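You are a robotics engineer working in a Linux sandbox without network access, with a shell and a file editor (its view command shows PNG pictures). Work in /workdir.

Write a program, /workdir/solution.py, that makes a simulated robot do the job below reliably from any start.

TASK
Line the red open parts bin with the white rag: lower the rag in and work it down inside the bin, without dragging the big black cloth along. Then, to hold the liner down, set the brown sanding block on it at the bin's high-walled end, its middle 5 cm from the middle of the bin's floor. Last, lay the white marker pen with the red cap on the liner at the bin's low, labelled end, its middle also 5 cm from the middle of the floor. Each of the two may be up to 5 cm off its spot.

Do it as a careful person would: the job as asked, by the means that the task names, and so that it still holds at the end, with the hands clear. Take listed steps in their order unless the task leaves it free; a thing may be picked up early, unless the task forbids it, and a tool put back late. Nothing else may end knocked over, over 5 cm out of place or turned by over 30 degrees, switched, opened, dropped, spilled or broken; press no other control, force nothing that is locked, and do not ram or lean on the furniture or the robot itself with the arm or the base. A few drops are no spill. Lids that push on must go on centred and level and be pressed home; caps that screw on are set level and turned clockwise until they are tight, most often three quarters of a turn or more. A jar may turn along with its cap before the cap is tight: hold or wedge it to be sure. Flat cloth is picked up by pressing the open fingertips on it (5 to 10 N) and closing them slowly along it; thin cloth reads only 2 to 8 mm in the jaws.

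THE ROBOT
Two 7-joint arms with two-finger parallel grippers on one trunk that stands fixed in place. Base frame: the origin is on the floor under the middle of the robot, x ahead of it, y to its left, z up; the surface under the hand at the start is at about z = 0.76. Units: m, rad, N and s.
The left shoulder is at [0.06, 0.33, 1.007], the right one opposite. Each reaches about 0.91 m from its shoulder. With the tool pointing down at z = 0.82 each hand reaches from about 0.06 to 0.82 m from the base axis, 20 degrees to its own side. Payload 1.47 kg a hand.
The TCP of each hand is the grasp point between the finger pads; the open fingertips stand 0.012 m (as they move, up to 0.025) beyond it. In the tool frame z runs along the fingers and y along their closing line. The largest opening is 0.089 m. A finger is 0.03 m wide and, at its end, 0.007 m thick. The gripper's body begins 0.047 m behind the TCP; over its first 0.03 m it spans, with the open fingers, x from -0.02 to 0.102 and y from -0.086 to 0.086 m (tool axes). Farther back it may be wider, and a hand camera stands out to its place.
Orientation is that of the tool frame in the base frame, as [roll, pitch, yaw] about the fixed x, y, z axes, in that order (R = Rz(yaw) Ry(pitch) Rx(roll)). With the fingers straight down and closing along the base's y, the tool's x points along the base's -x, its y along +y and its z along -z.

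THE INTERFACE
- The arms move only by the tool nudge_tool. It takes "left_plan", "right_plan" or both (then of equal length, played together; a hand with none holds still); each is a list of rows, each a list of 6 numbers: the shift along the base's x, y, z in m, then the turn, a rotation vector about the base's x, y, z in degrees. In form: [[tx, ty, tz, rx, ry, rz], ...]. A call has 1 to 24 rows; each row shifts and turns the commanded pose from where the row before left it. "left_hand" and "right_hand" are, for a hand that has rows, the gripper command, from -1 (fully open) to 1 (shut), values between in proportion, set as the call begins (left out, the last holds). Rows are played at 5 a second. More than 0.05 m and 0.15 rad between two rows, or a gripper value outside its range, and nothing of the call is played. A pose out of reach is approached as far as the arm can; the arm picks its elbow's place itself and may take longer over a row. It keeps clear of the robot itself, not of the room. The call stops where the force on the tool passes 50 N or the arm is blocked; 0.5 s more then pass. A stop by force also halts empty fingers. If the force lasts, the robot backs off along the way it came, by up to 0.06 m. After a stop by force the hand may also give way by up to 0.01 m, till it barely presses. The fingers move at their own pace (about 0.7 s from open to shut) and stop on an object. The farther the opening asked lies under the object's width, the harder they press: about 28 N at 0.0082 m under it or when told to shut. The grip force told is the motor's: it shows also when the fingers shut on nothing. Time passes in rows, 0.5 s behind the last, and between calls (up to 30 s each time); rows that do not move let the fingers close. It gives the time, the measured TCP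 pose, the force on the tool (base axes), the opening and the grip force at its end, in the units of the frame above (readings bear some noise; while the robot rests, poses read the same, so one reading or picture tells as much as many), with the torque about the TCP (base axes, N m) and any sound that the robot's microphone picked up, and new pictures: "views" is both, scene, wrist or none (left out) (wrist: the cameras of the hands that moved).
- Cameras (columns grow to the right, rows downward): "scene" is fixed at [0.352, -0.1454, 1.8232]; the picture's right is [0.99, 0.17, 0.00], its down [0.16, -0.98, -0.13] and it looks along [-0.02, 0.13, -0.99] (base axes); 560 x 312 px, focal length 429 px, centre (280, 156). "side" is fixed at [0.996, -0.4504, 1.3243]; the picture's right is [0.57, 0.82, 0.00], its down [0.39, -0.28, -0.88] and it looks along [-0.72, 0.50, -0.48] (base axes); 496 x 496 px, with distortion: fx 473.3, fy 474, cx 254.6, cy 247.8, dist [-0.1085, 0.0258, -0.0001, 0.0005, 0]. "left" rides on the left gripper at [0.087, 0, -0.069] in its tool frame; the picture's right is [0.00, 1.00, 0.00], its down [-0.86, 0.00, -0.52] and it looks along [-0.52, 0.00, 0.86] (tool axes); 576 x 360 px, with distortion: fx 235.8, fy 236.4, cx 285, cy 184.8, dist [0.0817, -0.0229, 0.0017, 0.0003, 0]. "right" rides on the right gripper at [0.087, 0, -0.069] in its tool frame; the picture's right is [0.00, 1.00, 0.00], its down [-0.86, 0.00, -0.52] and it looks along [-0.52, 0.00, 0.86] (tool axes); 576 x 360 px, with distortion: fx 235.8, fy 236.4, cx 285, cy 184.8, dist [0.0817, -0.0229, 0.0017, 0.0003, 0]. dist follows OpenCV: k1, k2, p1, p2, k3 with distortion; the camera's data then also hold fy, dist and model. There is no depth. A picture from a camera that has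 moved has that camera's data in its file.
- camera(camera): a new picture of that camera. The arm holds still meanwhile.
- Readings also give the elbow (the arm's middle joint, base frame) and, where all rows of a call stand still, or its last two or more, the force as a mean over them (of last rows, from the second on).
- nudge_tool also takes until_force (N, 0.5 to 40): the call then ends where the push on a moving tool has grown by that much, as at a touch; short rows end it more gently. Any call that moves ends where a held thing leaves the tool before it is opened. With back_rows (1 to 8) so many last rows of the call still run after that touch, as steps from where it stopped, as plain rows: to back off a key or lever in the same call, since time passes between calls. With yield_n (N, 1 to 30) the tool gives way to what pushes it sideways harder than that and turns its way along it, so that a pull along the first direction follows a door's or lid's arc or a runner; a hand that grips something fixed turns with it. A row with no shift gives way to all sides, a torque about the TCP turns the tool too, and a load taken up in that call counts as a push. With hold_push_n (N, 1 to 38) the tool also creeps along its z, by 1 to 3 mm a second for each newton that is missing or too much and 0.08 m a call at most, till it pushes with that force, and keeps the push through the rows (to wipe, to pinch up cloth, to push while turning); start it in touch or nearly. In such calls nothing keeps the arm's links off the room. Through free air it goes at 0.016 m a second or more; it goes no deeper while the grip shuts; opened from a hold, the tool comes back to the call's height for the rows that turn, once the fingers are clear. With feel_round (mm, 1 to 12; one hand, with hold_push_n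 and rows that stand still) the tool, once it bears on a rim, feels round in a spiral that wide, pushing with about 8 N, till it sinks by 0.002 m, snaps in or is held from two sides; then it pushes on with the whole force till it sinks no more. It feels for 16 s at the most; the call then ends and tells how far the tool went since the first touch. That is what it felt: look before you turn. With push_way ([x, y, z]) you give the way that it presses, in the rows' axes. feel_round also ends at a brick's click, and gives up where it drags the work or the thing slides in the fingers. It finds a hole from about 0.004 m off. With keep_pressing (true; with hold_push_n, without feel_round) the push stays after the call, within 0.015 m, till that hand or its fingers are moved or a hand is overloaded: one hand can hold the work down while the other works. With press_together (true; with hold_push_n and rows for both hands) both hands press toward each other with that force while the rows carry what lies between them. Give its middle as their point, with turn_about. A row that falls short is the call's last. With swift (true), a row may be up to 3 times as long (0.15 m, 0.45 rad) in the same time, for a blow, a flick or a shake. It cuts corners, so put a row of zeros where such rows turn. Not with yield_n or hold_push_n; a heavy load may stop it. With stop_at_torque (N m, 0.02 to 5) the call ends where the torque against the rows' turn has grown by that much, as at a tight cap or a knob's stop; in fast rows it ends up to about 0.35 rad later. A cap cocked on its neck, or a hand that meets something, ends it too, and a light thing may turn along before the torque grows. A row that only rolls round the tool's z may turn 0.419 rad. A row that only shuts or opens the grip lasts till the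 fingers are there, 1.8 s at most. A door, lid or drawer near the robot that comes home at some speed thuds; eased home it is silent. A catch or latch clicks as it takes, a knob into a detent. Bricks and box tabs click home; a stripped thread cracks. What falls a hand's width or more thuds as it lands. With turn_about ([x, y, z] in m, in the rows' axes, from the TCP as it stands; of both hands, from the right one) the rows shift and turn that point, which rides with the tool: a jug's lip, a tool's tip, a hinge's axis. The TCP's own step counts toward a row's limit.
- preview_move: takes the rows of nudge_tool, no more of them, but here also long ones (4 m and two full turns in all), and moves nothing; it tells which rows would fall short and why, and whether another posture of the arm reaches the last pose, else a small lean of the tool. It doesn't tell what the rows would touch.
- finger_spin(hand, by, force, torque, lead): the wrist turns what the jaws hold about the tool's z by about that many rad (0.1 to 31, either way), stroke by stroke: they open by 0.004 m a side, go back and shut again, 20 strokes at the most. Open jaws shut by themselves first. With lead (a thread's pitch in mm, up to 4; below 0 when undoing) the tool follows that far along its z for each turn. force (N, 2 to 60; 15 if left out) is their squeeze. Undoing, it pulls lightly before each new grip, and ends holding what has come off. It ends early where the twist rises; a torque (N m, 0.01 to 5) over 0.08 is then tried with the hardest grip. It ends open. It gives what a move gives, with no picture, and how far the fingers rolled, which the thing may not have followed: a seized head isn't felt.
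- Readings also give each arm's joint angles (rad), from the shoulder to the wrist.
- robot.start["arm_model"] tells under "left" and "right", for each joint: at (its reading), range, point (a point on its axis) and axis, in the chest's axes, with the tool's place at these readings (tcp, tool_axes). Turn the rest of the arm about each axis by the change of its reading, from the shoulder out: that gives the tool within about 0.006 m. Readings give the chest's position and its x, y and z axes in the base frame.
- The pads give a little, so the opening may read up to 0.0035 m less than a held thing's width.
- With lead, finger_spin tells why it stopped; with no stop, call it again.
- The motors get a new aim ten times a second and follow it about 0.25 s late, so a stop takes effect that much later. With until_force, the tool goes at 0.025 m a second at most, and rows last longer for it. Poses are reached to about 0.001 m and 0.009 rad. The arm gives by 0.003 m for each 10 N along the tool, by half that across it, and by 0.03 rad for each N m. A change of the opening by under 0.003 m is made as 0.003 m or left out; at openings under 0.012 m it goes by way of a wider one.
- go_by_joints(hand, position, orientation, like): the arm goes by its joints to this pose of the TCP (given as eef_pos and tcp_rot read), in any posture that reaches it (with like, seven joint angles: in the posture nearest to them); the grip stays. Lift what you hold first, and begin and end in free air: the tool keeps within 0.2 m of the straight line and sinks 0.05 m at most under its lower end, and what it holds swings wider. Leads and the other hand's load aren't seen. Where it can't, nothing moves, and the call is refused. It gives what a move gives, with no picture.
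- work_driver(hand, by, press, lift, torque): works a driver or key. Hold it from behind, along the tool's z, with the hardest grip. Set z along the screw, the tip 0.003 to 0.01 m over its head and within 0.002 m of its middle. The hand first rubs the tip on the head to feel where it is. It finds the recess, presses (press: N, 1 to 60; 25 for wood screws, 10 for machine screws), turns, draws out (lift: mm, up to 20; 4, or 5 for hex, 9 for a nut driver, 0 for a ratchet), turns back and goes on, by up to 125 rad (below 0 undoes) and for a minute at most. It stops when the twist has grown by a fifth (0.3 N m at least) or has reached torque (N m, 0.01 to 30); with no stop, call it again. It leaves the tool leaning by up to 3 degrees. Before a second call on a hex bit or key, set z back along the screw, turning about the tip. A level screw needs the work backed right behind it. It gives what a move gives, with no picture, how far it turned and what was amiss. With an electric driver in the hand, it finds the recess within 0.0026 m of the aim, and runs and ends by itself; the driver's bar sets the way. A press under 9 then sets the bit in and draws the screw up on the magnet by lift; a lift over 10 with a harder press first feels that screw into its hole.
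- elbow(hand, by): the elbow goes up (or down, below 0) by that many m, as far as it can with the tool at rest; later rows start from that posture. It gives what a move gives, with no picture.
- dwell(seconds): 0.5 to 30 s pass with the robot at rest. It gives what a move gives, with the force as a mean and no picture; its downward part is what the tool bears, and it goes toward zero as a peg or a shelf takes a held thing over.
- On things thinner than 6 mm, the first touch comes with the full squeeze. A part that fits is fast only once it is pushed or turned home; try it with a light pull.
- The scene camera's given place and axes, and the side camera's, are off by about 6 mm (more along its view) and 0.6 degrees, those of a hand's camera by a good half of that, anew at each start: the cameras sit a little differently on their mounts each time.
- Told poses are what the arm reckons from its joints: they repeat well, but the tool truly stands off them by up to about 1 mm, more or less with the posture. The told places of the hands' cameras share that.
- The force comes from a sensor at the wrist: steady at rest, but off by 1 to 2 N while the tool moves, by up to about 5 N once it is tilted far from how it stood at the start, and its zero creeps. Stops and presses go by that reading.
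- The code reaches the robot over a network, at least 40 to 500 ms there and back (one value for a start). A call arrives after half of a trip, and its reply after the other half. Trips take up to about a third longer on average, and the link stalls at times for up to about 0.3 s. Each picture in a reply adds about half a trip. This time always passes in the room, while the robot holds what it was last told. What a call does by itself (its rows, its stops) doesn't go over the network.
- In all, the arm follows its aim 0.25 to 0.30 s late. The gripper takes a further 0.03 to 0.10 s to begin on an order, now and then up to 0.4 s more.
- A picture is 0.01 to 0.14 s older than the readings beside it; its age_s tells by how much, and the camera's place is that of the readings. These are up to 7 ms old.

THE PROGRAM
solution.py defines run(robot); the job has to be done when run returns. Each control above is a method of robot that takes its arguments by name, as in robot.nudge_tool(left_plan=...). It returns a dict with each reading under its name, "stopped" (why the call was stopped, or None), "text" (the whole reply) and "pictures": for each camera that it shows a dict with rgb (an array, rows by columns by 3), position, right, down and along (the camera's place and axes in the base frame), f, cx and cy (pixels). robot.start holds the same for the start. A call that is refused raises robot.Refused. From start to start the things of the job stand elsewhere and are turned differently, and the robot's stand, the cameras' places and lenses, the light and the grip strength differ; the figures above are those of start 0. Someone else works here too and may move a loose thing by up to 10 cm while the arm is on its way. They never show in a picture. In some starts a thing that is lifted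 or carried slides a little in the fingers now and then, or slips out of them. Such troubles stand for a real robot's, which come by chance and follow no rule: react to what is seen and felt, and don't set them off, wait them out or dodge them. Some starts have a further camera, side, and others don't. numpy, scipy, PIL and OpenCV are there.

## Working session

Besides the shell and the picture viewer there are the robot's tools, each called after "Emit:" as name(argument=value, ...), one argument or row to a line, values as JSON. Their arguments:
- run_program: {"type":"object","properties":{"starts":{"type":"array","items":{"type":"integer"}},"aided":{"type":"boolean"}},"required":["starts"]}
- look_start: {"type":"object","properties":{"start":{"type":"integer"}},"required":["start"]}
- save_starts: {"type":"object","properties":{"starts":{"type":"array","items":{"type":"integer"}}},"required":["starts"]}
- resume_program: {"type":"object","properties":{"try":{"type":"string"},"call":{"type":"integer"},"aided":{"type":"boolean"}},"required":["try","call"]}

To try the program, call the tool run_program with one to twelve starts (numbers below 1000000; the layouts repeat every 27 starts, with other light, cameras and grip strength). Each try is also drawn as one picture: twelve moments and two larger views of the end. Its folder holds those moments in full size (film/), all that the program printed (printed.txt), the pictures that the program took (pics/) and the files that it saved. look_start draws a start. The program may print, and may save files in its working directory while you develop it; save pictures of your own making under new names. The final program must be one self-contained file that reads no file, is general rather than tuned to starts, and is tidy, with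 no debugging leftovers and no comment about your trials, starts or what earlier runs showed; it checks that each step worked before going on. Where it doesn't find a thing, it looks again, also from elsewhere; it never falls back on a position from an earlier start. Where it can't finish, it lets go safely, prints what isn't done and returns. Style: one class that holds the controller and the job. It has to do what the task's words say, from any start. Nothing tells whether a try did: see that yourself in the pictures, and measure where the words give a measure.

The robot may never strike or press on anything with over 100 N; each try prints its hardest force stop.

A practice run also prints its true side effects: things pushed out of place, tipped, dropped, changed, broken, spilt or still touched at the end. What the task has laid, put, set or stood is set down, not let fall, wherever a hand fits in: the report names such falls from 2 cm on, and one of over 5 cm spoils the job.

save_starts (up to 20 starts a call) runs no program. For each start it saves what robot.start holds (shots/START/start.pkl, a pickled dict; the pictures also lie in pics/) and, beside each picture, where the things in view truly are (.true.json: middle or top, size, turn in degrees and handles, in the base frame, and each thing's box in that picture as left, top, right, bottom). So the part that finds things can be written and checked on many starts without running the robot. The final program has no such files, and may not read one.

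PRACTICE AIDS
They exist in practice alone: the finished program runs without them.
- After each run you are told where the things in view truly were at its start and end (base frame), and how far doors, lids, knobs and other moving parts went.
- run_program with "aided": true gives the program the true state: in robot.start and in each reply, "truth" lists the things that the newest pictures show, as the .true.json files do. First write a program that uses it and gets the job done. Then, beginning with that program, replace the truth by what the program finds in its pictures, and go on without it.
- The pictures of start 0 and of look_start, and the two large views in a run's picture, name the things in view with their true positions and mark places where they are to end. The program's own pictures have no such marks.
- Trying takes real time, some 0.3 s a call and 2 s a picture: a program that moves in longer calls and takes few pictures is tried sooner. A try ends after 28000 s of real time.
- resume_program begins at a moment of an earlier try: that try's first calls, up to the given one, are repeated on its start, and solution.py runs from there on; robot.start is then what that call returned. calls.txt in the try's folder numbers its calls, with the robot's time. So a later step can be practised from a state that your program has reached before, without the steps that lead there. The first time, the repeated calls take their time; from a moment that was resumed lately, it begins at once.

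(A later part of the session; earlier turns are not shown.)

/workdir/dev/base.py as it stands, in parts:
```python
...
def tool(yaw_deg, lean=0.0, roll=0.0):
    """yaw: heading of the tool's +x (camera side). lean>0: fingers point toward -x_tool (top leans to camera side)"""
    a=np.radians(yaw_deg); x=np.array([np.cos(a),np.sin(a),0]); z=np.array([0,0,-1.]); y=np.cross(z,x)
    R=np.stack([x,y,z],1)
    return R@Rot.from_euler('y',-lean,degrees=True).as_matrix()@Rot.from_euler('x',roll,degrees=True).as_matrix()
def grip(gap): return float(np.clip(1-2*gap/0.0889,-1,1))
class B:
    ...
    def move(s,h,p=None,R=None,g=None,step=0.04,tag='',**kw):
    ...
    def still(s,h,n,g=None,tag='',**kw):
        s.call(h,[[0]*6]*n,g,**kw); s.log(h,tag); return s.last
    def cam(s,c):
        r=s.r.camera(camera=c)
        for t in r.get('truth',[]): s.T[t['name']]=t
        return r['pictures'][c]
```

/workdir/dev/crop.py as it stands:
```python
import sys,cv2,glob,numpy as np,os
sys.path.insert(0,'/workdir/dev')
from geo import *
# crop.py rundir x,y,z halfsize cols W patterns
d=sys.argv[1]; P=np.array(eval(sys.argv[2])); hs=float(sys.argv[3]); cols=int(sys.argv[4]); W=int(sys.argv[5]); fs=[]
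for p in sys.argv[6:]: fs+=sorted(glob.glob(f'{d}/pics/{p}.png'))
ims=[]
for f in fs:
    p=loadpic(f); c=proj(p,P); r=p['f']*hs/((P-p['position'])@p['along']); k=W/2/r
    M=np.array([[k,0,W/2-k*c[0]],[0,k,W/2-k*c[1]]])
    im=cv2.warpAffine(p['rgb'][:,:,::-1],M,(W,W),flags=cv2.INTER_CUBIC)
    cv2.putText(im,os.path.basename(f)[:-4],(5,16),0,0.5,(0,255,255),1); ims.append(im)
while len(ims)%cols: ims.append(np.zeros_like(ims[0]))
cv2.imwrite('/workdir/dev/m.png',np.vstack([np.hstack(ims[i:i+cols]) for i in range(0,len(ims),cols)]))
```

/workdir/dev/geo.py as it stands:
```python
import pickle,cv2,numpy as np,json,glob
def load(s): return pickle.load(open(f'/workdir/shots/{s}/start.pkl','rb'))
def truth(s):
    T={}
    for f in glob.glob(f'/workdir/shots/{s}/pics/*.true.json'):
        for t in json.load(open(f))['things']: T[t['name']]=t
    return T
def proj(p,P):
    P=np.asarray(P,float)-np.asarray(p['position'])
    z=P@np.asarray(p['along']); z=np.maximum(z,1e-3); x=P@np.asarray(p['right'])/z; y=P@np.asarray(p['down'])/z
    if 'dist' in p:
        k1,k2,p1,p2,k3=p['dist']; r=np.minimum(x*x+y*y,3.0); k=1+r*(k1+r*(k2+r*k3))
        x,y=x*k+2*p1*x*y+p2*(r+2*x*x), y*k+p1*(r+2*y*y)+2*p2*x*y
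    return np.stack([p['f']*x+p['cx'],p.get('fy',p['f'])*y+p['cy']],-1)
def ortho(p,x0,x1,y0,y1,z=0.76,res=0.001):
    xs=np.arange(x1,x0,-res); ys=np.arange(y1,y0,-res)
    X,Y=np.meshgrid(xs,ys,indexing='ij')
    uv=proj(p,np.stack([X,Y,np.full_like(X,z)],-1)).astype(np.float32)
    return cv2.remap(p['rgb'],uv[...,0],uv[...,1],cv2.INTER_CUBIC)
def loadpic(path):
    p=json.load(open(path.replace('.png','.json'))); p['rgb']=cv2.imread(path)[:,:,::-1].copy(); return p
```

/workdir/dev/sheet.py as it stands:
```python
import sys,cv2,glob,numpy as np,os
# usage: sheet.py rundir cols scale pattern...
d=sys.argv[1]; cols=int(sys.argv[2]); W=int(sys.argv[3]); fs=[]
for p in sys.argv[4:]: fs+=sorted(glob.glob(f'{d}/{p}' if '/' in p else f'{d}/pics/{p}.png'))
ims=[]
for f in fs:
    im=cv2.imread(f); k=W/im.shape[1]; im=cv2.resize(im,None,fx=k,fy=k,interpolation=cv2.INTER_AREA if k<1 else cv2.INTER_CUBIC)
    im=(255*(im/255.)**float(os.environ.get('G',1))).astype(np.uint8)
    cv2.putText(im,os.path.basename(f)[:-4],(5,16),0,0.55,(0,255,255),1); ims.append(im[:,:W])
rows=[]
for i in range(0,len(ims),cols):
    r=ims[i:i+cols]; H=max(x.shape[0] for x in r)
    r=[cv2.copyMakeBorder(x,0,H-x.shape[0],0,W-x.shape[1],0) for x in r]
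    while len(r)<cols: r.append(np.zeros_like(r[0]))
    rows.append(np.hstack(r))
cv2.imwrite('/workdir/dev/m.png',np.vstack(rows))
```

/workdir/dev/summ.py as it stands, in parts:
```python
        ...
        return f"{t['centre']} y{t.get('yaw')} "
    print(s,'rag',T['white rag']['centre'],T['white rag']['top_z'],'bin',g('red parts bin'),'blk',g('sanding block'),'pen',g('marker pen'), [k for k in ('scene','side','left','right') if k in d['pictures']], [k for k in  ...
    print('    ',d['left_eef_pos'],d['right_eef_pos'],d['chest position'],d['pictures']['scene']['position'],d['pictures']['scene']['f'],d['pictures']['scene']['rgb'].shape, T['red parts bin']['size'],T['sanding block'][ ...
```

View /workdir/dev/m.png

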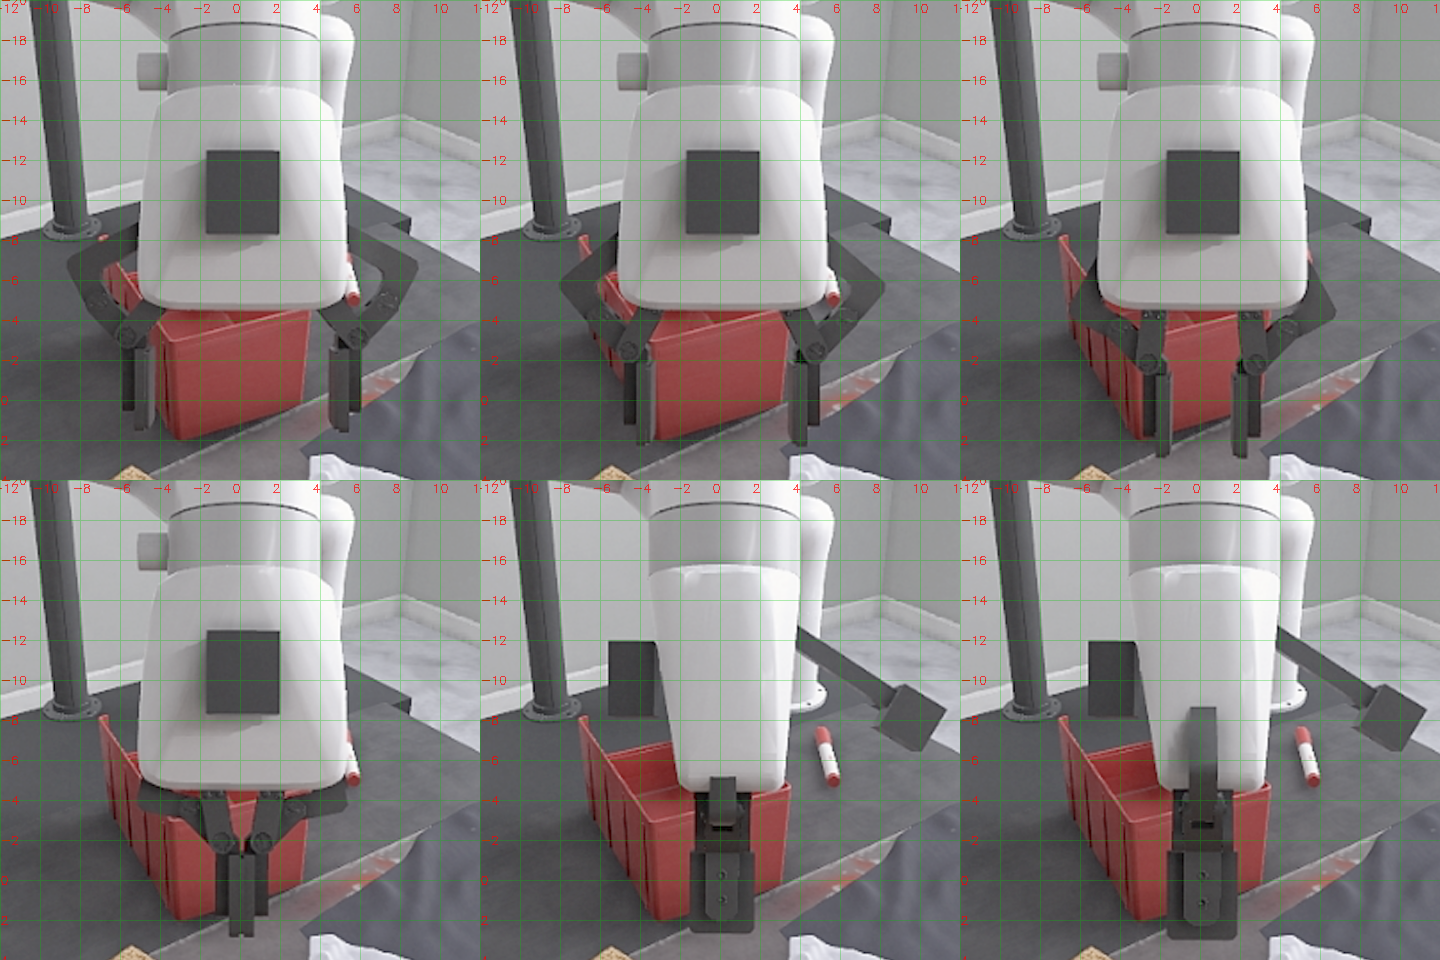

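```bash
cd /workdir
cat > dev/fit_pose.py <<'E'
import numpy as np, sys
sys.path.insert(0,'/workdir/dev')
from base import tool
from scipy.optimize import differential_evolution
def seg(a,b,n=8): return np.linspace(a,b,n)
def tipz(gap):
    y=0.0355-(0.0889-gap)/2; return np.sqrt(0.055**2-y*y)-0.030
def hand(gap):
    a=np.arcsin((0.0355-(0.0889-gap)/2)/0.055)+np.radians(28); ey,ez=0.035+0.056*np.sin(a),-0.091+0.056*np.cos(a); t=tipz(gap); P=[]
    for s in(1,-1):
        for k in (1,-1):
            P+=[seg((k*.016,s*(gap/2+.007),t),(k*.016,s*(gap/2+.013),t-.012),2),seg((k*.016,s*(gap/2+.013),t-.012),(k*.012,s*(gap/2+.017),t-.046),4),
                seg((k*.007,s*(gap/2+.017),t-.046),(k*.007,s*ey,ez),4),seg((k*.007,s*ey,ez),(k*.007,s*.05,-.09),4),
                seg((k*.02,s*.05,-.047),(k*.027,s*.05,-.09),4),seg((k*.027,s*.05,-.09),(k*.034,s*.04,-.155),5),seg((k*.025,s*.0,-.06),(k*.038,0,-.155),8)]
        C=[(.078,-.079),(.099,-.067),(.112,-.087),(.092,-.1)]
        for i in range(3): P.append(seg((C[i][0],s*.013,C[i][1]),(C[i+1][0],s*.013,C[i+1][1]),4))
        P+=[seg((.08,s*.005,-.085),(.035,s*.005,-.12)),seg((-.03,s*.016,-.083),(-.056,s*.016,-.083),4),seg((-.056,s*.016,-.083),(-.056,s*.016,-.12),6)]
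    return np.vstack(P)
def box(P,lo,hi):
    d=np.maximum(np.array(lo)-P,P-np.array(hi)); return np.linalg.norm(np.maximum(d,0),axis=1)+np.minimum(d.max(1),0)
def clear(P):
    Q=P.copy(); Q[:,0]=abs(Q[:,0]); Q2=Q.copy(); Q2[:,0]-=0.004*np.clip(Q[:,2]/0.125,0,1)
    return np.minimum.reduce([box(Q2,(.068,-.1175,-1),(.2,.1175,.125)),box(Q,(-1,.111,-1),(.075,.3,.125)),box(Q,(-1,-.3,-1),(.075,-.111,.067)),box(Q,(.061,-.2,-1),(.2,-.111,.125))])
def pose(kind,x):
    head,lean,roll,off,u,v=x
    R=tool(head,lean); Ro=tool(head,0)
    from scipy.spatial.transform import Rotation as Rot
    Q=Rot.from_rotvec(Ro[:,0]*np.radians(roll)).as_matrix(); R=Q@R; Ro=Q@Ro
    if kind=='block': gap,L,W,H,tiph=0.070,.055,.031,.015,-0.003
    else: gap,L,W,H,tiph=0.028,.0675,.009,.009,-0.005
    c=np.array([u,v,0.007+H+W*abs(np.sin(np.radians(roll)))*(kind=='block')])
    tip=c+off*Ro[:,0]-(tiph+0.016*abs(np.sin(np.radians(lean)))*(kind!='block'))*Ro[:,2] if kind=='block' else c+off*Ro[:,0]-(tiph+0.016*abs(np.sin(np.radians(lean))))*Ro[:,2]
    tcp=tip-tipz(gap)*R[:,2]
    Hh=tcp+hand(gap)@R.T
    O=c+np.array([[i*L,j*W,0] for i in(1,-1) for j in(1,-1)])@Ro.T
    return clear(Hh).min(),clear(O).min()
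if __name__=='__main__':
  for kind,vs,hr,rm,om in (('block',(0.03,0.04,0.05),(-90,90),0.01,0.03),('block',(0.04,0.05),(-90,90),10,0.03),('block',(0.05,),(-90,90),15,0.025),('pen',(-0.04,-0.05,-0.06),(-90,90),25,0.02),('pen',(-0.05,),(-90,90),0.01,0.02),('pen',(-0.05,),(-90,90),25,0.001)):
    for v in vs:
        f=lambda x: -min(pose(kind,list(x)+[v])[0],pose(kind,list(x)+[v])[1]+0.003)
        r=differential_evolution(f,[hr,(-30,35),(-rm,rm),(-om,om),(-0.02,0.02)],seed=1,maxiter=40,popsize=12,polish=False)
        print(kind,v,np.round(r.x,3),np.round(pose(kind,list(r.x)+[v]),4),flush=True)
E
python3 dev/fit_pose.py
```

```text
block 0.03 [-4.2319e+01 -2.0283e+01 -7.0000e-03  2.5000e-02  2.0000e-03] [0.0084 0.0056]
block 0.04 [ 4.3094e+01 -2.0225e+01  2.0000e-03  2.5000e-02  2.0000e-03] [0.0084 0.0054]
block 0.05 [ 4.1781e+01 -1.7026e+01 -4.0000e-03  9.0000e-03  4.0000e-03] [0.0046 0.0012]
block 0.04 [ 4.3060e+01 -2.3686e+01  9.9680e+00  2.0000e-02 -0.0000e+00] [0.0109 0.0078]
block 0.05 [ 3.4244e+01 -1.8583e+01  9.8250e+00  1.3000e-02  1.0000e-03] [0.0078 0.0048]
block 0.05 [ 3.2039e+01 -2.0617e+01  1.4861e+01  1.7000e-02 -0.0000e+00] [0.0095 0.0064]
pen -0.04 [ 5.7223e+01 -2.1947e+01  1.0485e+01  1.4000e-02 -4.0000e-03] [0.0121 0.0095]
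pen -0.05 [ 4.3682e+01 -1.9865e+01  1.5970e+00  2.0000e-02  5.0000e-03] [0.011  0.0079]
pen -0.06 [-3.4483e+01 -2.2712e+01 -1.3245e+01  2.0000e-02  2.0000e-03] [0.0088 0.0056]
pen -0.05 [-4.4218e+01 -1.9313e+01  4.0000e-03  2.0000e-02  6.0000e-03] [0.0104 0.0074]
pen -0.05 [-4.5128e+01 -2.6616e+01 -1.7065e+01  1.0000e-03  8.0000e-03] [0.0101 0.0071]
```

```bash
cd /workdir && tail -2 runs/008_start1/calls.txt
cat > solution.py <<'E'
import sys; sys.path.insert(0,'/workdir/dev')
from base import *
def tipz(gap):
    y=0.0355-(0.0889-gap)/2; return np.sqrt(0.055**2-y*y)-0.030
def run(robot):
    b=B(robot); h='right'
    C=np.array([0.409,-0.095,0.76]); a=np.radians(-159+90); V=np.array([np.cos(a),np.sin(a),0]); U=np.array([V[1],-V[0],0]); Z=np.array([0,0,1.])
    def rep(n):
        b.cam('side'); t=b.T[n]; f=lambda q: np.round([(q-C)@U,(q-C)@V,q[2]-0.76],3).tolist()
        print(n,f(np.array(t['centre'])),t['yaw'],t['tilt'],t['foot_top_z'], b.T['red parts bin']['centre'],b.T['red parts bin']['yaw'])
    X=lambda hd: np.array([np.cos(np.radians(hd)),np.sin(np.radians(hd)),0])
    # block
    R=tool(24,-20); c=np.array([0.447,-0.414,0.775]); p=c+0.025*X(24)-0.003*Z-tipz(0.062)*R[:,2]
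    b.move(h,p+0.2*Z,R,g=-1,views='wrist'); b.move(h,p+0.08*Z,views='wrist'); b.move(h,p,step=0.015); b.still(h,3,g=1,views='wrist')
    b.move(h,p+0.2*Z,step=0.02,views='wrist'); rep('sanding block')
    hd=-159+137; R=tool(hd,-20); c=C+0.04*V-0.002*U+0.022*Z; p=c+0.025*X(hd)-0.003*Z-tipz(0.062)*R[:,2]
    b.move(h,p+0.16*Z,R,views='wrist'); rep('sanding block')
    b.move(h,p+0.05*Z,step=0.01,until_force=4); rep('sanding block')
    b.move(h,p-0.01*Z,step=0.005,until_force=4); rep('sanding block')
    b.still(h,2,g=grip(0.069),views='wrist'); rep('sanding block')
    b.move(h,p+0.16*Z,step=0.015,views='wrist'); rep('sanding block')
    b.move(h,[0.35,-0.4,1.1],tool(0))
    h='left'
    R=tool(-30,-20); c=np.array([0.3,0.176,0.769]); p=c+0.02*X(-30)+0.0005*Z-tipz(0.02)*R[:,2]
    b.move(h,[0.3,0.2,1.15],tool(-110))
    b.move(h,p+0.2*Z,R,g=grip(0.05),views='wrist'); b.move(h,p+0.08*Z,views='wrist'); b.move(h,p,step=0.015); b.still(h,3,g=1,views='wrist')
    b.move(h,p+0.2*Z,step=0.02,views='wrist'); rep('marker pen')
    hd=-159+136; R=tool(hd,-20); c=C-0.05*V-0.005*U+0.016*Z; p=c+0.02*X(hd)-tipz(0.02)*R[:,2]
    b.move(h,p+0.16*Z,R,views='wrist'); rep('marker pen')
    b.move(h,p+0.05*Z,step=0.01,until_force=4); rep('marker pen')
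    b.move(h,p-0.01*Z,step=0.005,until_force=3); rep('marker pen')
    b.still(h,2,g=grip(0.028),views='wrist'); rep('marker pen')
    b.move(h,p+0.16*Z,step=0.015,views='wrist'); rep('marker pen')
    b.move(h,[0.3,0.3,1.2],tool(0),views='both'); rep('sanding block')
E
```

```text
53 99.4 s camera
54 99.9 s camera
```

Emit:
resume_program(
  try="runs/008_start1",
  call=53,
  aided=true,
)

```text
start 1: the program ran to its end; ended at 174 s after 36 calls; force stops 0; side effects: none; picture: runs/010_start1/film.png
truly, at the start (base frame, m): white rag middle [0.728, -0.085, 0.771], its own corners [[0.571, -0.084, 0.762], [0.65, -0.143, 0.761], [0.902, -0.166, 0.761], [0.785, 0.019, 0.761]], 90% lying open; red parts bin middle [0.409, -0.095, 0.822], turned -159.0 degrees; sanding block middle [0.447, -0.414, 0.775], turned 24.0 degrees; reject bin top [0.409, -0.095, 0.764], turned -159.0 degrees; marker pen middle [0.3, 0.176, 0.769], turned 150.0 degrees; sanded steel tube middle [0.679, 0.287, 0.778], turned -13.0 degrees; sanded steel tube middle [0.684, 0.279, 0.767], turned -13.0 degrees; sanded steel tube middle [0.69, 0.298, 0.778], turned -13.0 degrees; sanded steel tube middle [0.69, 0.291, 0.767], turned -13.0 degrees; sanded steel tube middle [0.688, 0.312, 0.778], turned -13.0 degrees
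truly, at the end (base frame, m): white rag middle [0.428, -0.145, 0.794], its own corners [[0.475, -0.191, 0.878], [0.507, -0.163, 0.805], [0.408, 0.024, 0.771], [0.369, -0.155, 0.833]], 57% lying open; red parts bin middle [0.409, -0.095, 0.823], turned -159.0 degrees; sanding block middle [0.445, -0.414, 0.775], turned 24.0 degrees; reject bin top [0.409, -0.095, 0.764], turned -159.0 degrees; marker pen middle [0.395, -0.046, 0.775], turned 156.0 degrees; sander lever middle [0.63, -0.471, 0.867], turned to -11.0 degrees (shut -11.0, open 1.0); air sander middle [0.63, -0.484, 0.818], turned -90.0 degrees; sander pad middle [0.63, -0.46, 0.768], turned to -0.0 degrees (shut 0.0, open 360.0)
truly, parts that move: sander lever turns from -11 (shut) to 1 (open) degrees: -11 at the start, -11 to -11 on the way, -11 at the end; sander pad turns from 0 (shut) to 360 (open) degrees: -0 at the start, -0 to -0 on the way, -0 at the end; blow gun trigger turns from 0 (shut) to 15 (open) degrees: -0 at the start, -0 to -0 on the way, -0 at the end
.0994] F=[0.3, 0.0, 0.4] gap=0.069 gf=0.1 stop=None q=[0.22, -0.64, -0.3, 2.2, -0.18, 1.56, -0.02]
 t=136.4 left p=[0.2998, 0.1994, 1.1509] F=[0.1, -0.1, 0.0] gap=0.0889 gf=0.1 stop=None q=[0.4, -0.64, 0.06, 2.07, 0.03, 1.71, -1.47]
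 t=139.4 left p=[0.3095, 0.1705, 0.9921] F=[0.1, 0.3, 0.3] gap=0.0499 gf=0.1 stop=None q=[0.1, -1.04, 0.39, 2.79, 0.46, 1.03, -0.32]
 t=141.0 left p=[0.3102, 0.1704, 0.8732] F=[-0.1, -0.3, 0.5] gap=0.0499 gf=0.0 stop=None q=[0.2, -0.81, 0.55, 3.04, 0.66, 0.56, -0.38]
 t=143.2 left p=[0.3101, 0.1694, 0.7925] F=[0.0, -0.3, 0.0] gap=0.0499 gf=0.0 stop=None q=[0.46, -0.26, 0.44, 3.06, 0.94, -0.02, -0.57]
 t=145.1 left p=[0.3099, 0.1695, 0.7926] F=[-0.2, -0.2, 0.2] gap=0.0168 gf=24.6 stop=None q=[0.45, -0.26, 0.44, 3.06, 0.94, -0.02, -0.57]
 t=149.1 left p=[0.3098, 0.1703, 0.9918] F=[-0.4, -0.3, -0.3] gap=0.0168 gf=25.1 stop=None q=[0.1, -1.04, 0.4, 2.79, 0.46, 1.03, -0.33]
marker pen [0.004, -0.293, 0.207] 150.0 3 [0.955, 0.979] [0.409, -0.095, 0.823] -159.0
 t=152.1 left p=[0.4065, -0.0509, 0.9599] F=[0.0, 0.1, -0.4] gap=0.0168 gf=25.5 stop=None q=[-0.56, -0.25, 1.4, 2.22, 0.14, 0.66, 0.37]
marker pen [-0.006, -0.051, 0.175] 157.0 3 [0.923, 0.947] [0.409, -0.095, 0.823] -159.0
 t=158.8 left p=[0.406, -0.0506, 0.8506] F=[-0.2, -0.3, 0.2] gap=0.0168 gf=25.0 stop=None q=[-1.18, -0.35, 2.07, 2.33, 0.35, 0.36, 0.25]
marker pen [-0.006, -0.051, 0.066] 157.0 3 [0.814, 0.838] [0.409, -0.095, 0.823] -159.0
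 t=162.8 left p=[0.4066, -0.0502, 0.7984] F=[0.0, -0.5, 0.5] gap=0.0168 gf=24.8 stop=stopped in row 13 (left hand): the force on the tool changed by as much as was asked; the commanded pose now lies on the row's line, as far along as the tool got q=[-1.4, -0.45, 2.33, 2.33, 0.53, 0.24, 0.13]
marker pen [-0.006, -0.051, 0.015] 157.0 0 [0.766, 0.784] [0.409, -0.095, 0.823] -159.0
 t=164.7 left p=[0.4067, -0.0504, 0.7987] F=[0.1, -0.4, 0.3] gap=0.0277 gf=0.0 stop=None q=[-1.4, -0.45, 2.33, 2.33, 0.53, 0.24, 0.13]
marker pen [-0.004, -0.051, 0.015] 157.0 8 [0.764, 0.787] [0.409, -0.095, 0.823] -159.0
 t=169.2 left p=[0.4072, -0.0508, 0.9586] F=[-0.3, -0.5, -0.5] gap=0.0277 gf=0.1 stop=None q=[-0.58, -0.26, 1.42, 2.22, 0.17, 0.65, 0.35]
marker pen [-0.004, -0.051, 0.015] 156.0 8 [0.764, 0.787] [0.409, -0.095, 0.823] -159.0
 t=173.0 left p=[0.3001, 0.3005, 1.1995] F=[-0.1, -0.1, 0.2] gap=0.0277 gf=0.0 stop=None q=[-0.25, -0.69, 0.19, 1.93, 0.12, 1.88, -0.07]
sanding block [0.081, 0.311, 0.015] 24.0 0 [0.76, 0.79] [0.409, -0.095, 0.823] -159.0
```

```bash
cd /workdir && head -16 runs/010_start1/printed.txt | cut -c1-230; ls runs/010_start1/pics/*right.png | xargs -n1 basename | tr '\n' ' '; python3 dev/sheet.py runs/010_start1 3 480 '07[2-9]_right' '08[0-4]_right'
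```

```text
 t=102.8 right p=[0.4631, -0.4058, 0.9914] F=[0.3, -0.1, 0.6] gap=0.0885 gf=0.1 stop=None q=[0.31, -0.48, -0.54, 2.46, -0.05, 0.82, -0.61]
 t=104.6 right p=[0.4635, -0.4068, 0.8704] F=[0.2, 0.2, 0.1] gap=0.0885 gf=0.1 stop=None q=[0.45, -0.25, -0.72, 2.66, 0.14, 0.41, -0.82]
 t=106.8 right p=[0.463, -0.406, 0.7913] F=[-0.2, 0.0, 0.3] gap=0.0885 gf=0.1 stop=None q=[0.79, 0.13, -0.94, 2.6, 1.08, 0.33, -1.56]
 t=108.7 right p=[0.4629, -0.4063, 0.7915] F=[0.1, 0.0, 0.2] gap=0.0624 gf=24.4 stop=None q=[0.79, 0.13, -0.94, 2.6, 1.08, 0.32, -1.56]
 t=110.7 right p=[0.464, -0.4061, 0.867] F=[-0.5, 0.5, -0.2] gap=0.0 gf=20.3 stop=stopped in row 4 (right hand): the held thing left the tool; the commanded pose is now the measured one q=[0.54, -0.26, -0.81, 2.66, 0.09, 0.39, -0.
sanding block [0.081, 0.311, 0.015] 24.0 0 [0.76, 0.79] [0.409, -0.095, 0.823] -159.0
 t=113.8 right p=[0.4407, -0.1379, 0.9583] F=[-0.1, -0.4, 0.4] gap=0.0 gf=19.9 stop=None q=[0.23, -0.28, 0.34, 2.42, -0.27, 0.8, 1.12]
sanding block [0.081, 0.311, 0.015] 24.0 0 [0.76, 0.79] [0.409, -0.095, 0.823] -159.0
 t=119.7 right p=[0.442, -0.1383, 0.848] F=[0.2, -0.4, 0.4] gap=0.0 gf=19.7 stop=None q=[0.15, -0.04, 0.38, 2.54, -0.56, 0.5, 1.4]
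sanding block [0.081, 0.311, 0.015] 24.0 0 [0.76, 0.79] [0.409, -0.095, 0.823] -159.0
 t=123.7 right p=[0.4435, -0.1374, 0.793] F=[0.4, 0.3, 1.4] gap=0.0 gf=19.7 stop=stopped in row 12 (right hand): the force on the tool changed by as much as was asked; the commanded pose now lies on the row's line, as far along as
sanding block [0.081, 0.311, 0.015] 24.0 0 [0.76, 0.79] [0.409, -0.095, 0.823] -159.0
 t=126.0 right p=[0.443, -0.1381, 0.7927] F=[0.1, 0.0, 0.4] gap=0.069 gf=0.0 stop=None q=[0.15, 0.13, 0.34, 2.52, -0.87, 0.4, 1.66]
sanding block [0.081, 0.311, 0.015] 24.0 0 [0.76, 0.79] [0.409, -0.095, 0.823] -159.0
 t=129.9 right p=[0.4411, -0.1377, 0.9585] F=[0.2, -0.5, 0.5] gap=0.069 gf=0.0 stop=None q=[0.22, -0.28, 0.34, 2.42, -0.26, 0.8, 1.1]
sanding block [0.081, 0.311, 0.015] 24.0 0 [0.76, 0.79] [0.409, -0.095, 0.823] -159.0
072_right.png 074_right.png 076_right.png 078_right.png 080_right.png 087_right.png 090_right.png 
```

View /workdir/dev/m.png

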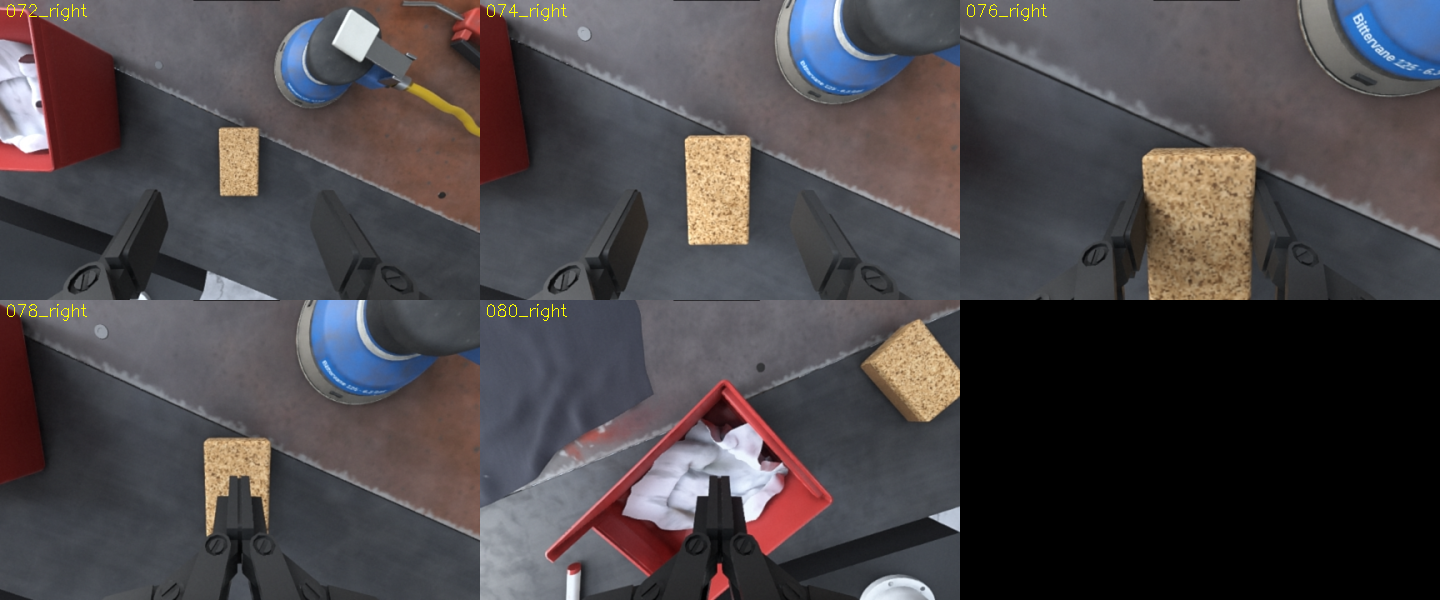

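```bash
cd /workdir && python3 - <<'E'
s=open('solution.py').read()
old=s[s.index("    b.move(h,p+0.2*Z,R,g=-1"):s.index("    hd=-159+137")]
new='''    for k in range(3):
        b.move(h,p+0.1*Z,R,g=-1); b.move(h,p,step=0.015); b.still(h,3,g=1)
        for dz in (0.01,0.03,0.06,0.2):
            b.move(h,p+dz*Z,step=0.01); b.still(h,3); print(b.last[h+'_mean force'],b.last[h+'_moment']); rep('sanding block')
            if b.last[h+'_finger_gap']<0.04: break
        else: break
'''
open('solution.py','w').write(s.replace(old,new))
E
```

```text
(no output)
```

Emit:
resume_program(
  try="runs/008_start1",
  call=53,
  aided=true,
)

```text
start 1: the program ran to its end; ended at 205 s after 60 calls; force stops 0; side effects: none; picture: runs/011_start1/film.png
truly, at the start (base frame, m): white rag middle [0.728, -0.085, 0.771], its own corners [[0.571, -0.084, 0.762], [0.65, -0.143, 0.761], [0.902, -0.166, 0.761], [0.785, 0.019, 0.761]], 90% lying open; red parts bin middle [0.409, -0.095, 0.822], turned -159.0 degrees; sanding block middle [0.447, -0.414, 0.775], turned 24.0 degrees; reject bin top [0.409, -0.095, 0.764], turned -159.0 degrees; marker pen middle [0.3, 0.176, 0.769], turned 150.0 degrees; sanded steel tube middle [0.679, 0.287, 0.778], turned -13.0 degrees; sanded steel tube middle [0.684, 0.279, 0.767], turned -13.0 degrees; sanded steel tube middle [0.69, 0.298, 0.778], turned -13.0 degrees; sanded steel tube middle [0.69, 0.291, 0.767], turned -13.0 degrees; sanded steel tube middle [0.688, 0.312, 0.778], turned -13.0 degrees
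truly, at the end (base frame, m): white rag middle [0.423, -0.141, 0.772], its own corners [[0.476, -0.148, 0.773], [0.492, -0.145, 0.777], [0.4, 0.019, 0.769], [0.385, -0.156, 0.787]], 57% lying open; red parts bin middle [0.409, -0.095, 0.823], turned -159.0 degrees; sanding block middle [0.42, -0.128, 0.788], turned -24.0 degrees; reject bin top [0.409, -0.095, 0.764], turned -159.0 degrees; marker pen middle [0.402, -0.033, 0.774], turned 158.0 degrees; sander lever middle [0.63, -0.471, 0.867], turned to -11.0 degrees (shut -11.0, open 1.0); air sander middle [0.63, -0.484, 0.818], turned -90.0 degrees; sander pad middle [0.63, -0.46, 0.768], turned to -0.0 degrees (shut 0.0, open 360.0)
truly, parts that move: sander lever turns from -11 (shut) to 1 (open) degrees: -11 at the start, -11 to -11 on the way, -11 at the end; sander pad turns from 0 (shut) to 360 (open) degrees: -0 at the start, -0 to -0 on the way, -0 at the end
1] F=[-1.1, -0.5, 0.4] gap=0.0686 gf=0.1 stop=None q=[0.19, -0.64, -0.29, 2.19, -0.16, 1.56, -0.04]
 t=167.0 left p=[0.3005, 0.2003, 1.1497] F=[-0.2, -0.6, -0.3] gap=0.0889 gf=0.0 stop=None q=[0.4, -0.64, 0.06, 2.07, 0.03, 1.7, -1.47]
 t=170.8 left p=[0.3095, 0.1702, 0.9939] F=[-0.1, -0.3, 0.0] gap=0.0499 gf=0.1 stop=None q=[0.1, -1.04, 0.39, 2.79, 0.46, 1.03, -0.32]
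 t=172.6 left p=[0.3095, 0.1704, 0.8731] F=[0.0, -0.1, 0.2] gap=0.0499 gf=0.0 stop=None q=[0.21, -0.82, 0.55, 3.05, 0.67, 0.56, -0.37]
 t=174.8 left p=[0.3107, 0.169, 0.7926] F=[0.4, -0.3, 0.0] gap=0.0499 gf=0.0 stop=None q=[0.48, -0.26, 0.41, 3.06, 0.96, -0.02, -0.59]
 t=176.7 left p=[0.3106, 0.1699, 0.7926] F=[-0.5, 0.2, 0.7] gap=0.0168 gf=25.3 stop=None q=[0.48, -0.26, 0.41, 3.06, 0.96, -0.02, -0.6]
 t=179.8 left p=[0.3095, 0.1701, 0.993] F=[-0.1, -0.4, 0.0] gap=0.0168 gf=25.0 stop=None q=[0.08, -1.04, 0.41, 2.79, 0.48, 1.04, -0.34]
marker pen [0.004, -0.293, 0.209] 151.0 0 [0.96, 0.978] [0.409, -0.095, 0.823] -159.0
 t=183.5 left p=[0.4064, -0.0506, 0.9593] F=[0.3, 0.0, -0.4] gap=0.0168 gf=24.6 stop=None q=[-0.59, -0.29, 1.42, 2.22, 0.21, 0.66, 0.32]
marker pen [-0.006, -0.051, 0.174] 157.0 3 [0.921, 0.947] [0.409, -0.095, 0.823] -159.0
 t=190.1 left p=[0.4066, -0.0513, 0.8503] F=[0.2, 0.0, -0.3] gap=0.0168 gf=24.5 stop=None q=[-1.15, -0.37, 2.05, 2.32, 0.39, 0.36, 0.22]
marker pen [-0.005, -0.05, 0.065] 157.0 3 [0.812, 0.838] [0.409, -0.095, 0.823] -159.0
 t=194.1 left p=[0.4068, -0.0517, 0.798] F=[0.6, 0.2, 1.1] gap=0.0168 gf=24.6 stop=stopped in row 13 (left hand): the force on the tool changed by as much as was asked; the commanded pose now lies on the row's line, as far along as the tool got q=[-1.37, -0.47, 2.31, 2.32, 0.57, 0.24, 0.1]
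marker pen [-0.005, -0.05, 0.014] 157.0 0 [0.765, 0.783] [0.409, -0.095, 0.823] -159.0
 t=196.1 left p=[0.4068, -0.0518, 0.7981] F=[0.5, -0.1, 0.1] gap=0.0277 gf=0.2 stop=None q=[-1.37, -0.47, 2.31, 2.32, 0.57, 0.24, 0.1]
marker pen [-0.009, -0.054, 0.016] 155.0 12 [0.763, 0.789] [0.409, -0.095, 0.823] -159.0
 t=199.9 left p=[0.4061, -0.0508, 0.9594] F=[0.1, -0.1, -0.6] gap=0.0277 gf=0.0 stop=None q=[-0.58, -0.29, 1.41, 2.22, 0.21, 0.66, 0.32]
marker pen [-0.016, -0.06, 0.014] 158.0 72 [0.76, 0.788] [0.409, -0.095, 0.823] -159.0
 t=203.6 left p=[0.2999, 0.3004, 1.2009] F=[-0.2, -0.2, -0.1] gap=0.0277 gf=0.0 stop=None q=[-0.28, -0.68, 0.2, 1.92, 0.14, 1.89, -0.08]
sanding block [0.002, 0.035, 0.028] -24.0 10 [0.767, 0.809] [0.409, -0.095, 0.823] -159.0
```

```bash
cd /workdir && d=$(ls -d runs/* | tail -1); cut -c1-150 $d/printed.txt | grep -v left | head -50; python3 dev/crop.py $d 0.409,-0.095,0.81 0.15 4 400 '1[0-9]?_right' '1[0-9]?_left' '1??_scene'
```

```text
 t=103.0 right p=[0.4631, -0.4062, 0.8899] F=[-0.3, 0.2, 0.2] gap=0.0885 gf=0.1 stop=None q=[0.39, -0.3, -0.66, 2.64, 0.08, 0.48, -0.76]
 t=105.3 right p=[0.4635, -0.4065, 0.7917] F=[0.2, 0.6, 0.2] gap=0.0885 gf=0.1 stop=None q=[0.7, 0.12, -0.85, 2.6, 1.05, 0.31, -1.54]
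 t=107.2 right p=[0.4634, -0.4064, 0.7916] F=[0.2, 0.2, 0.3] gap=0.062 gf=25.0 stop=None q=[0.7, 0.12, -0.85, 2.6, 1.04, 0.31, -1.54]
 t=108.3 right p=[0.4635, -0.4067, 0.801] F=[0.2, 0.2, -0.2] gap=0.062 gf=24.9 stop=None q=[0.72, 0.06, -0.88, 2.62, 0.92, 0.3, -1.44]
 t=109.7 right p=[0.4638, -0.4071, 0.8013] F=[0.0, 0.1, -0.6] gap=0.062 gf=24.9 stop=None q=[0.72, 0.06, -0.89, 2.62, 0.92, 0.3, -1.44]
[0.0, 0.03, -0.66] [0.0, -0.04, -0.02]
sanding block [0.079, 0.312, 0.025] 24.0 0 [0.77, 0.8] [0.409, -0.095, 0.823] -159.0
 t=111.4 right p=[0.4629, -0.406, 0.8207] F=[0.0, 0.0, -0.4] gap=0.062 gf=24.6 stop=None q=[0.71, -0.06, -0.91, 2.66, 0.58, 0.28, -1.18]
 t=112.8 right p=[0.4632, -0.406, 0.8207] F=[0.1, -0.1, -0.5] gap=0.062 gf=25.0 stop=None q=[0.71, -0.06, -0.91, 2.66, 0.59, 0.28, -1.18]
[-0.05, -0.11, -0.42] [0.02, 0.0, 0.02]
sanding block [0.079, 0.311, 0.044] 24.0 0 [0.789, 0.819] [0.409, -0.095, 0.823] -159.0
 t=115.0 right p=[0.4633, -0.4074, 0.8513] F=[0.1, 0.1, -0.7] gap=0.062 gf=24.3 stop=None q=[0.58, -0.2, -0.85, 2.67, 0.21, 0.34, -0.88]
 t=116.4 right p=[0.4634, -0.4073, 0.8513] F=[0.1, 0.3, -0.6] gap=0.062 gf=24.9 stop=None q=[0.58, -0.2, -0.85, 2.67, 0.21, 0.34, -0.88]
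[0.08, 0.1, -0.7] [-0.03, -0.02, -0.01]
sanding block [0.079, 0.312, 0.075] 24.0 0 [0.82, 0.85] [0.409, -0.095, 0.823] -159.0
 t=122.3 right p=[0.4638, -0.4071, 0.9915] F=[0.2, 0.1, 0.1] gap=0.0 gf=18.7 stop=None q=[0.34, -0.49, -0.56, 2.47, -0.07, 0.81, -0.59]
[0.09, 0.06, 0.02] [-0.01, 0.02, -0.01]
sanding block [0.085, 0.32, 0.015] 14.0 0 [0.76, 0.79] [0.409, -0.095, 0.823] -159.0
 t=124.2 right p=[0.4639, -0.4069, 0.8903] F=[0.3, 0.1, 0.1] gap=0.0885 gf=0.1 stop=None q=[0.43, -0.31, -0.7, 2.63, 0.05, 0.48, -0.74]
 t=126.5 right p=[0.4632, -0.4066, 0.7918] F=[-0.4, -0.2, 0.8] gap=0.0885 gf=0.0 stop=None q=[0.78, 0.13, -0.93, 2.6, 1.07, 0.32, -1.56]
 t=128.1 right p=[0.4627, -0.4067, 0.7923] F=[-0.1, -0.2, 0.4] gap=0.0644 gf=24.4 stop=None q=[0.78, 0.12, -0.93, 2.6, 1.06, 0.32, -1.55]
 t=129.2 right p=[0.4634, -0.4069, 0.8005] F=[-0.3, -0.5, -0.1] gap=0.0644 gf=24.5 stop=None q=[0.81, 0.08, -0.97, 2.62, 0.95, 0.3, -1.46]
 t=130.6 right p=[0.4635, -0.407, 0.8005] F=[-0.2, -0.3, 0.0] gap=0.0644 gf=25.0 stop=None q=[0.81, 0.08, -0.97, 2.62, 0.95, 0.3, -1.46]
[-0.27, -0.47, -0.08] [0.03, -0.03, 0.0]
sanding block [0.086, 0.31, 0.023] 20.0 0 [0.768, 0.798] [0.409, -0.095, 0.823] -159.0
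 t=132.5 right p=[0.4637, -0.4061, 0.8217] F=[0.2, -0.1, 0.0] gap=0.064 gf=24.5 stop=None q=[0.85, -0.08, -1.06, 2.66, 0.52, 0.27, -1.12]
 t=134.0 right p=[0.4637, -0.4064, 0.8217] F=[0.3, 0.1, -0.1] gap=0.064 gf=24.8 stop=None q=[0.85, -0.08, -1.06, 2.66, 0.52, 0.27, -1.13]
[0.15, -0.11, -0.1] [-0.02, 0.03, 0.0]
sanding block [0.085, 0.31, 0.044] 20.0 0 [0.789, 0.819] [0.409, -0.095, 0.823] -159.0
 t=135.9 right p=[0.4632, -0.4064, 0.8512] F=[-0.2, -0.1, -0.5] gap=0.064 gf=24.5 stop=None q=[0.61, -0.21, -0.88, 2.67, 0.18, 0.34, -0.85]
 t=137.4 right p=[0.4632, -0.4064, 0.8509] F=[-0.4, -0.3, -0.6] gap=0.064 gf=24.0 stop=None q=[0.62, -0.21, -0.88, 2.67, 0.18, 0.34, -0.86]
[-0.31, -0.09, -0.5] [0.05, -0.08, -0.01]
sanding block [0.086, 0.31, 0.074] 20.0 0 [0.818, 0.849] [0.409, -0.095, 0.823] -159.0
 t=141.7 right p=[0.4633, -0.4066, 0.9927] F=[-0.2, -0.2, -0.4] gap=0.064 gf=24.7 stop=None q=[0.38, -0.51, -0.61, 2.47, -0.11, 0.82, -0.56]
 t=143.1 right p=[0.4633, -0.4067, 0.992] F=[-0.4, 0.0, -0.3] gap=0.064 gf=24.0 stop=None q=[0.38, -0.51, -0.61, 2.47, -0.11, 0.81, -0.56]
[-0.29, -0.09, -0.51] [0.0, -0.07, -0.02]
sanding block [0.086, 0.31, 0.214] 20.0 0 [0.959, 0.99] [0.409, -0.095, 0.823] -159.0
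 t=145.8 right p=[0.4422, -0.1393, 0.9576] F=[-0.2, -0.1, -0.5] gap=0.064 gf=24.9 stop=None q=[0.22, -0.28, 0.35, 2.42, -0.26, 0.8, 1.1]
sanding block [0.002, 0.035, 0.181] -26.0 0 [0.925, 0.956] [0.409, -0.095, 0.823] -159.0
 t=151.7 right p=[0.4415, -0.1377, 0.8495] F=[-0.4, 0.2, 0.2] gap=0.064 gf=24.3 stop=None q=[0.14, -0.05, 0.4, 2.54, -0.55, 0.5, 1.38]
sanding block [0.001, 0.034, 0.072] -26.0 0 [0.817, 0.847] [0.409, -0.095, 0.823] -159.0
 t=155.4 right p=[0.4422, -0.138, 0.8031] F=[-0.3, 0.2, 1.3] gap=0.0636 gf=22.8 stop=stopped in row 12 (right hand): the force on the tool changed by 
sanding block [0.002, 0.034, 0.028] -24.0 5 [0.767, 0.808] [0.409, -0.095, 0.823] -159.0
 t=157.4 right p=[0.4418, -0.1386, 0.8027] F=[-0.3, 0.0, 0.3] gap=0.069 gf=0.0 stop=None q=[0.13, 0.1, 0.37, 2.53, -0.82, 0.42, 1.62]
sanding block [0.001, 0.034, 0.028] -24.0 7 [0.768, 0.808] [0.409, -0.095, 0.823] -159.0
 t=161.1 right p=[0.4415, -0.1388, 0.958] F=[-0.2, 0.0, 0.2] gap=0.069 gf=0.0 stop=None q=[0.21, -0.28, 0.35, 2.42, -0.26, 0.8, 1.11]
sanding block [0.001, 0.034, 0.029] -24.0 7 [0.768, 0.809] [0.409, -0.095, 0.823] -159.0
 t=164.2 right p=[0.3498, -0.3999, 1.1001] F=[-1.1, -0.5, 0.4] gap=0.0686 gf=0.1 stop=None q=[0.19, -0.64, -0.29, 2.19, -0.16, 1.56, -0.04]
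marker pen [0.004, -0.293, 0.209] 151.0 0 [0.96, 0.978] [0.409, -0.095, 0.823] -159.0
marker pen [-0.006, -0.051, 0.174] 157.0 3 [0.921, 0.947] [0.409, -0.095, 0.823] -159.0
```

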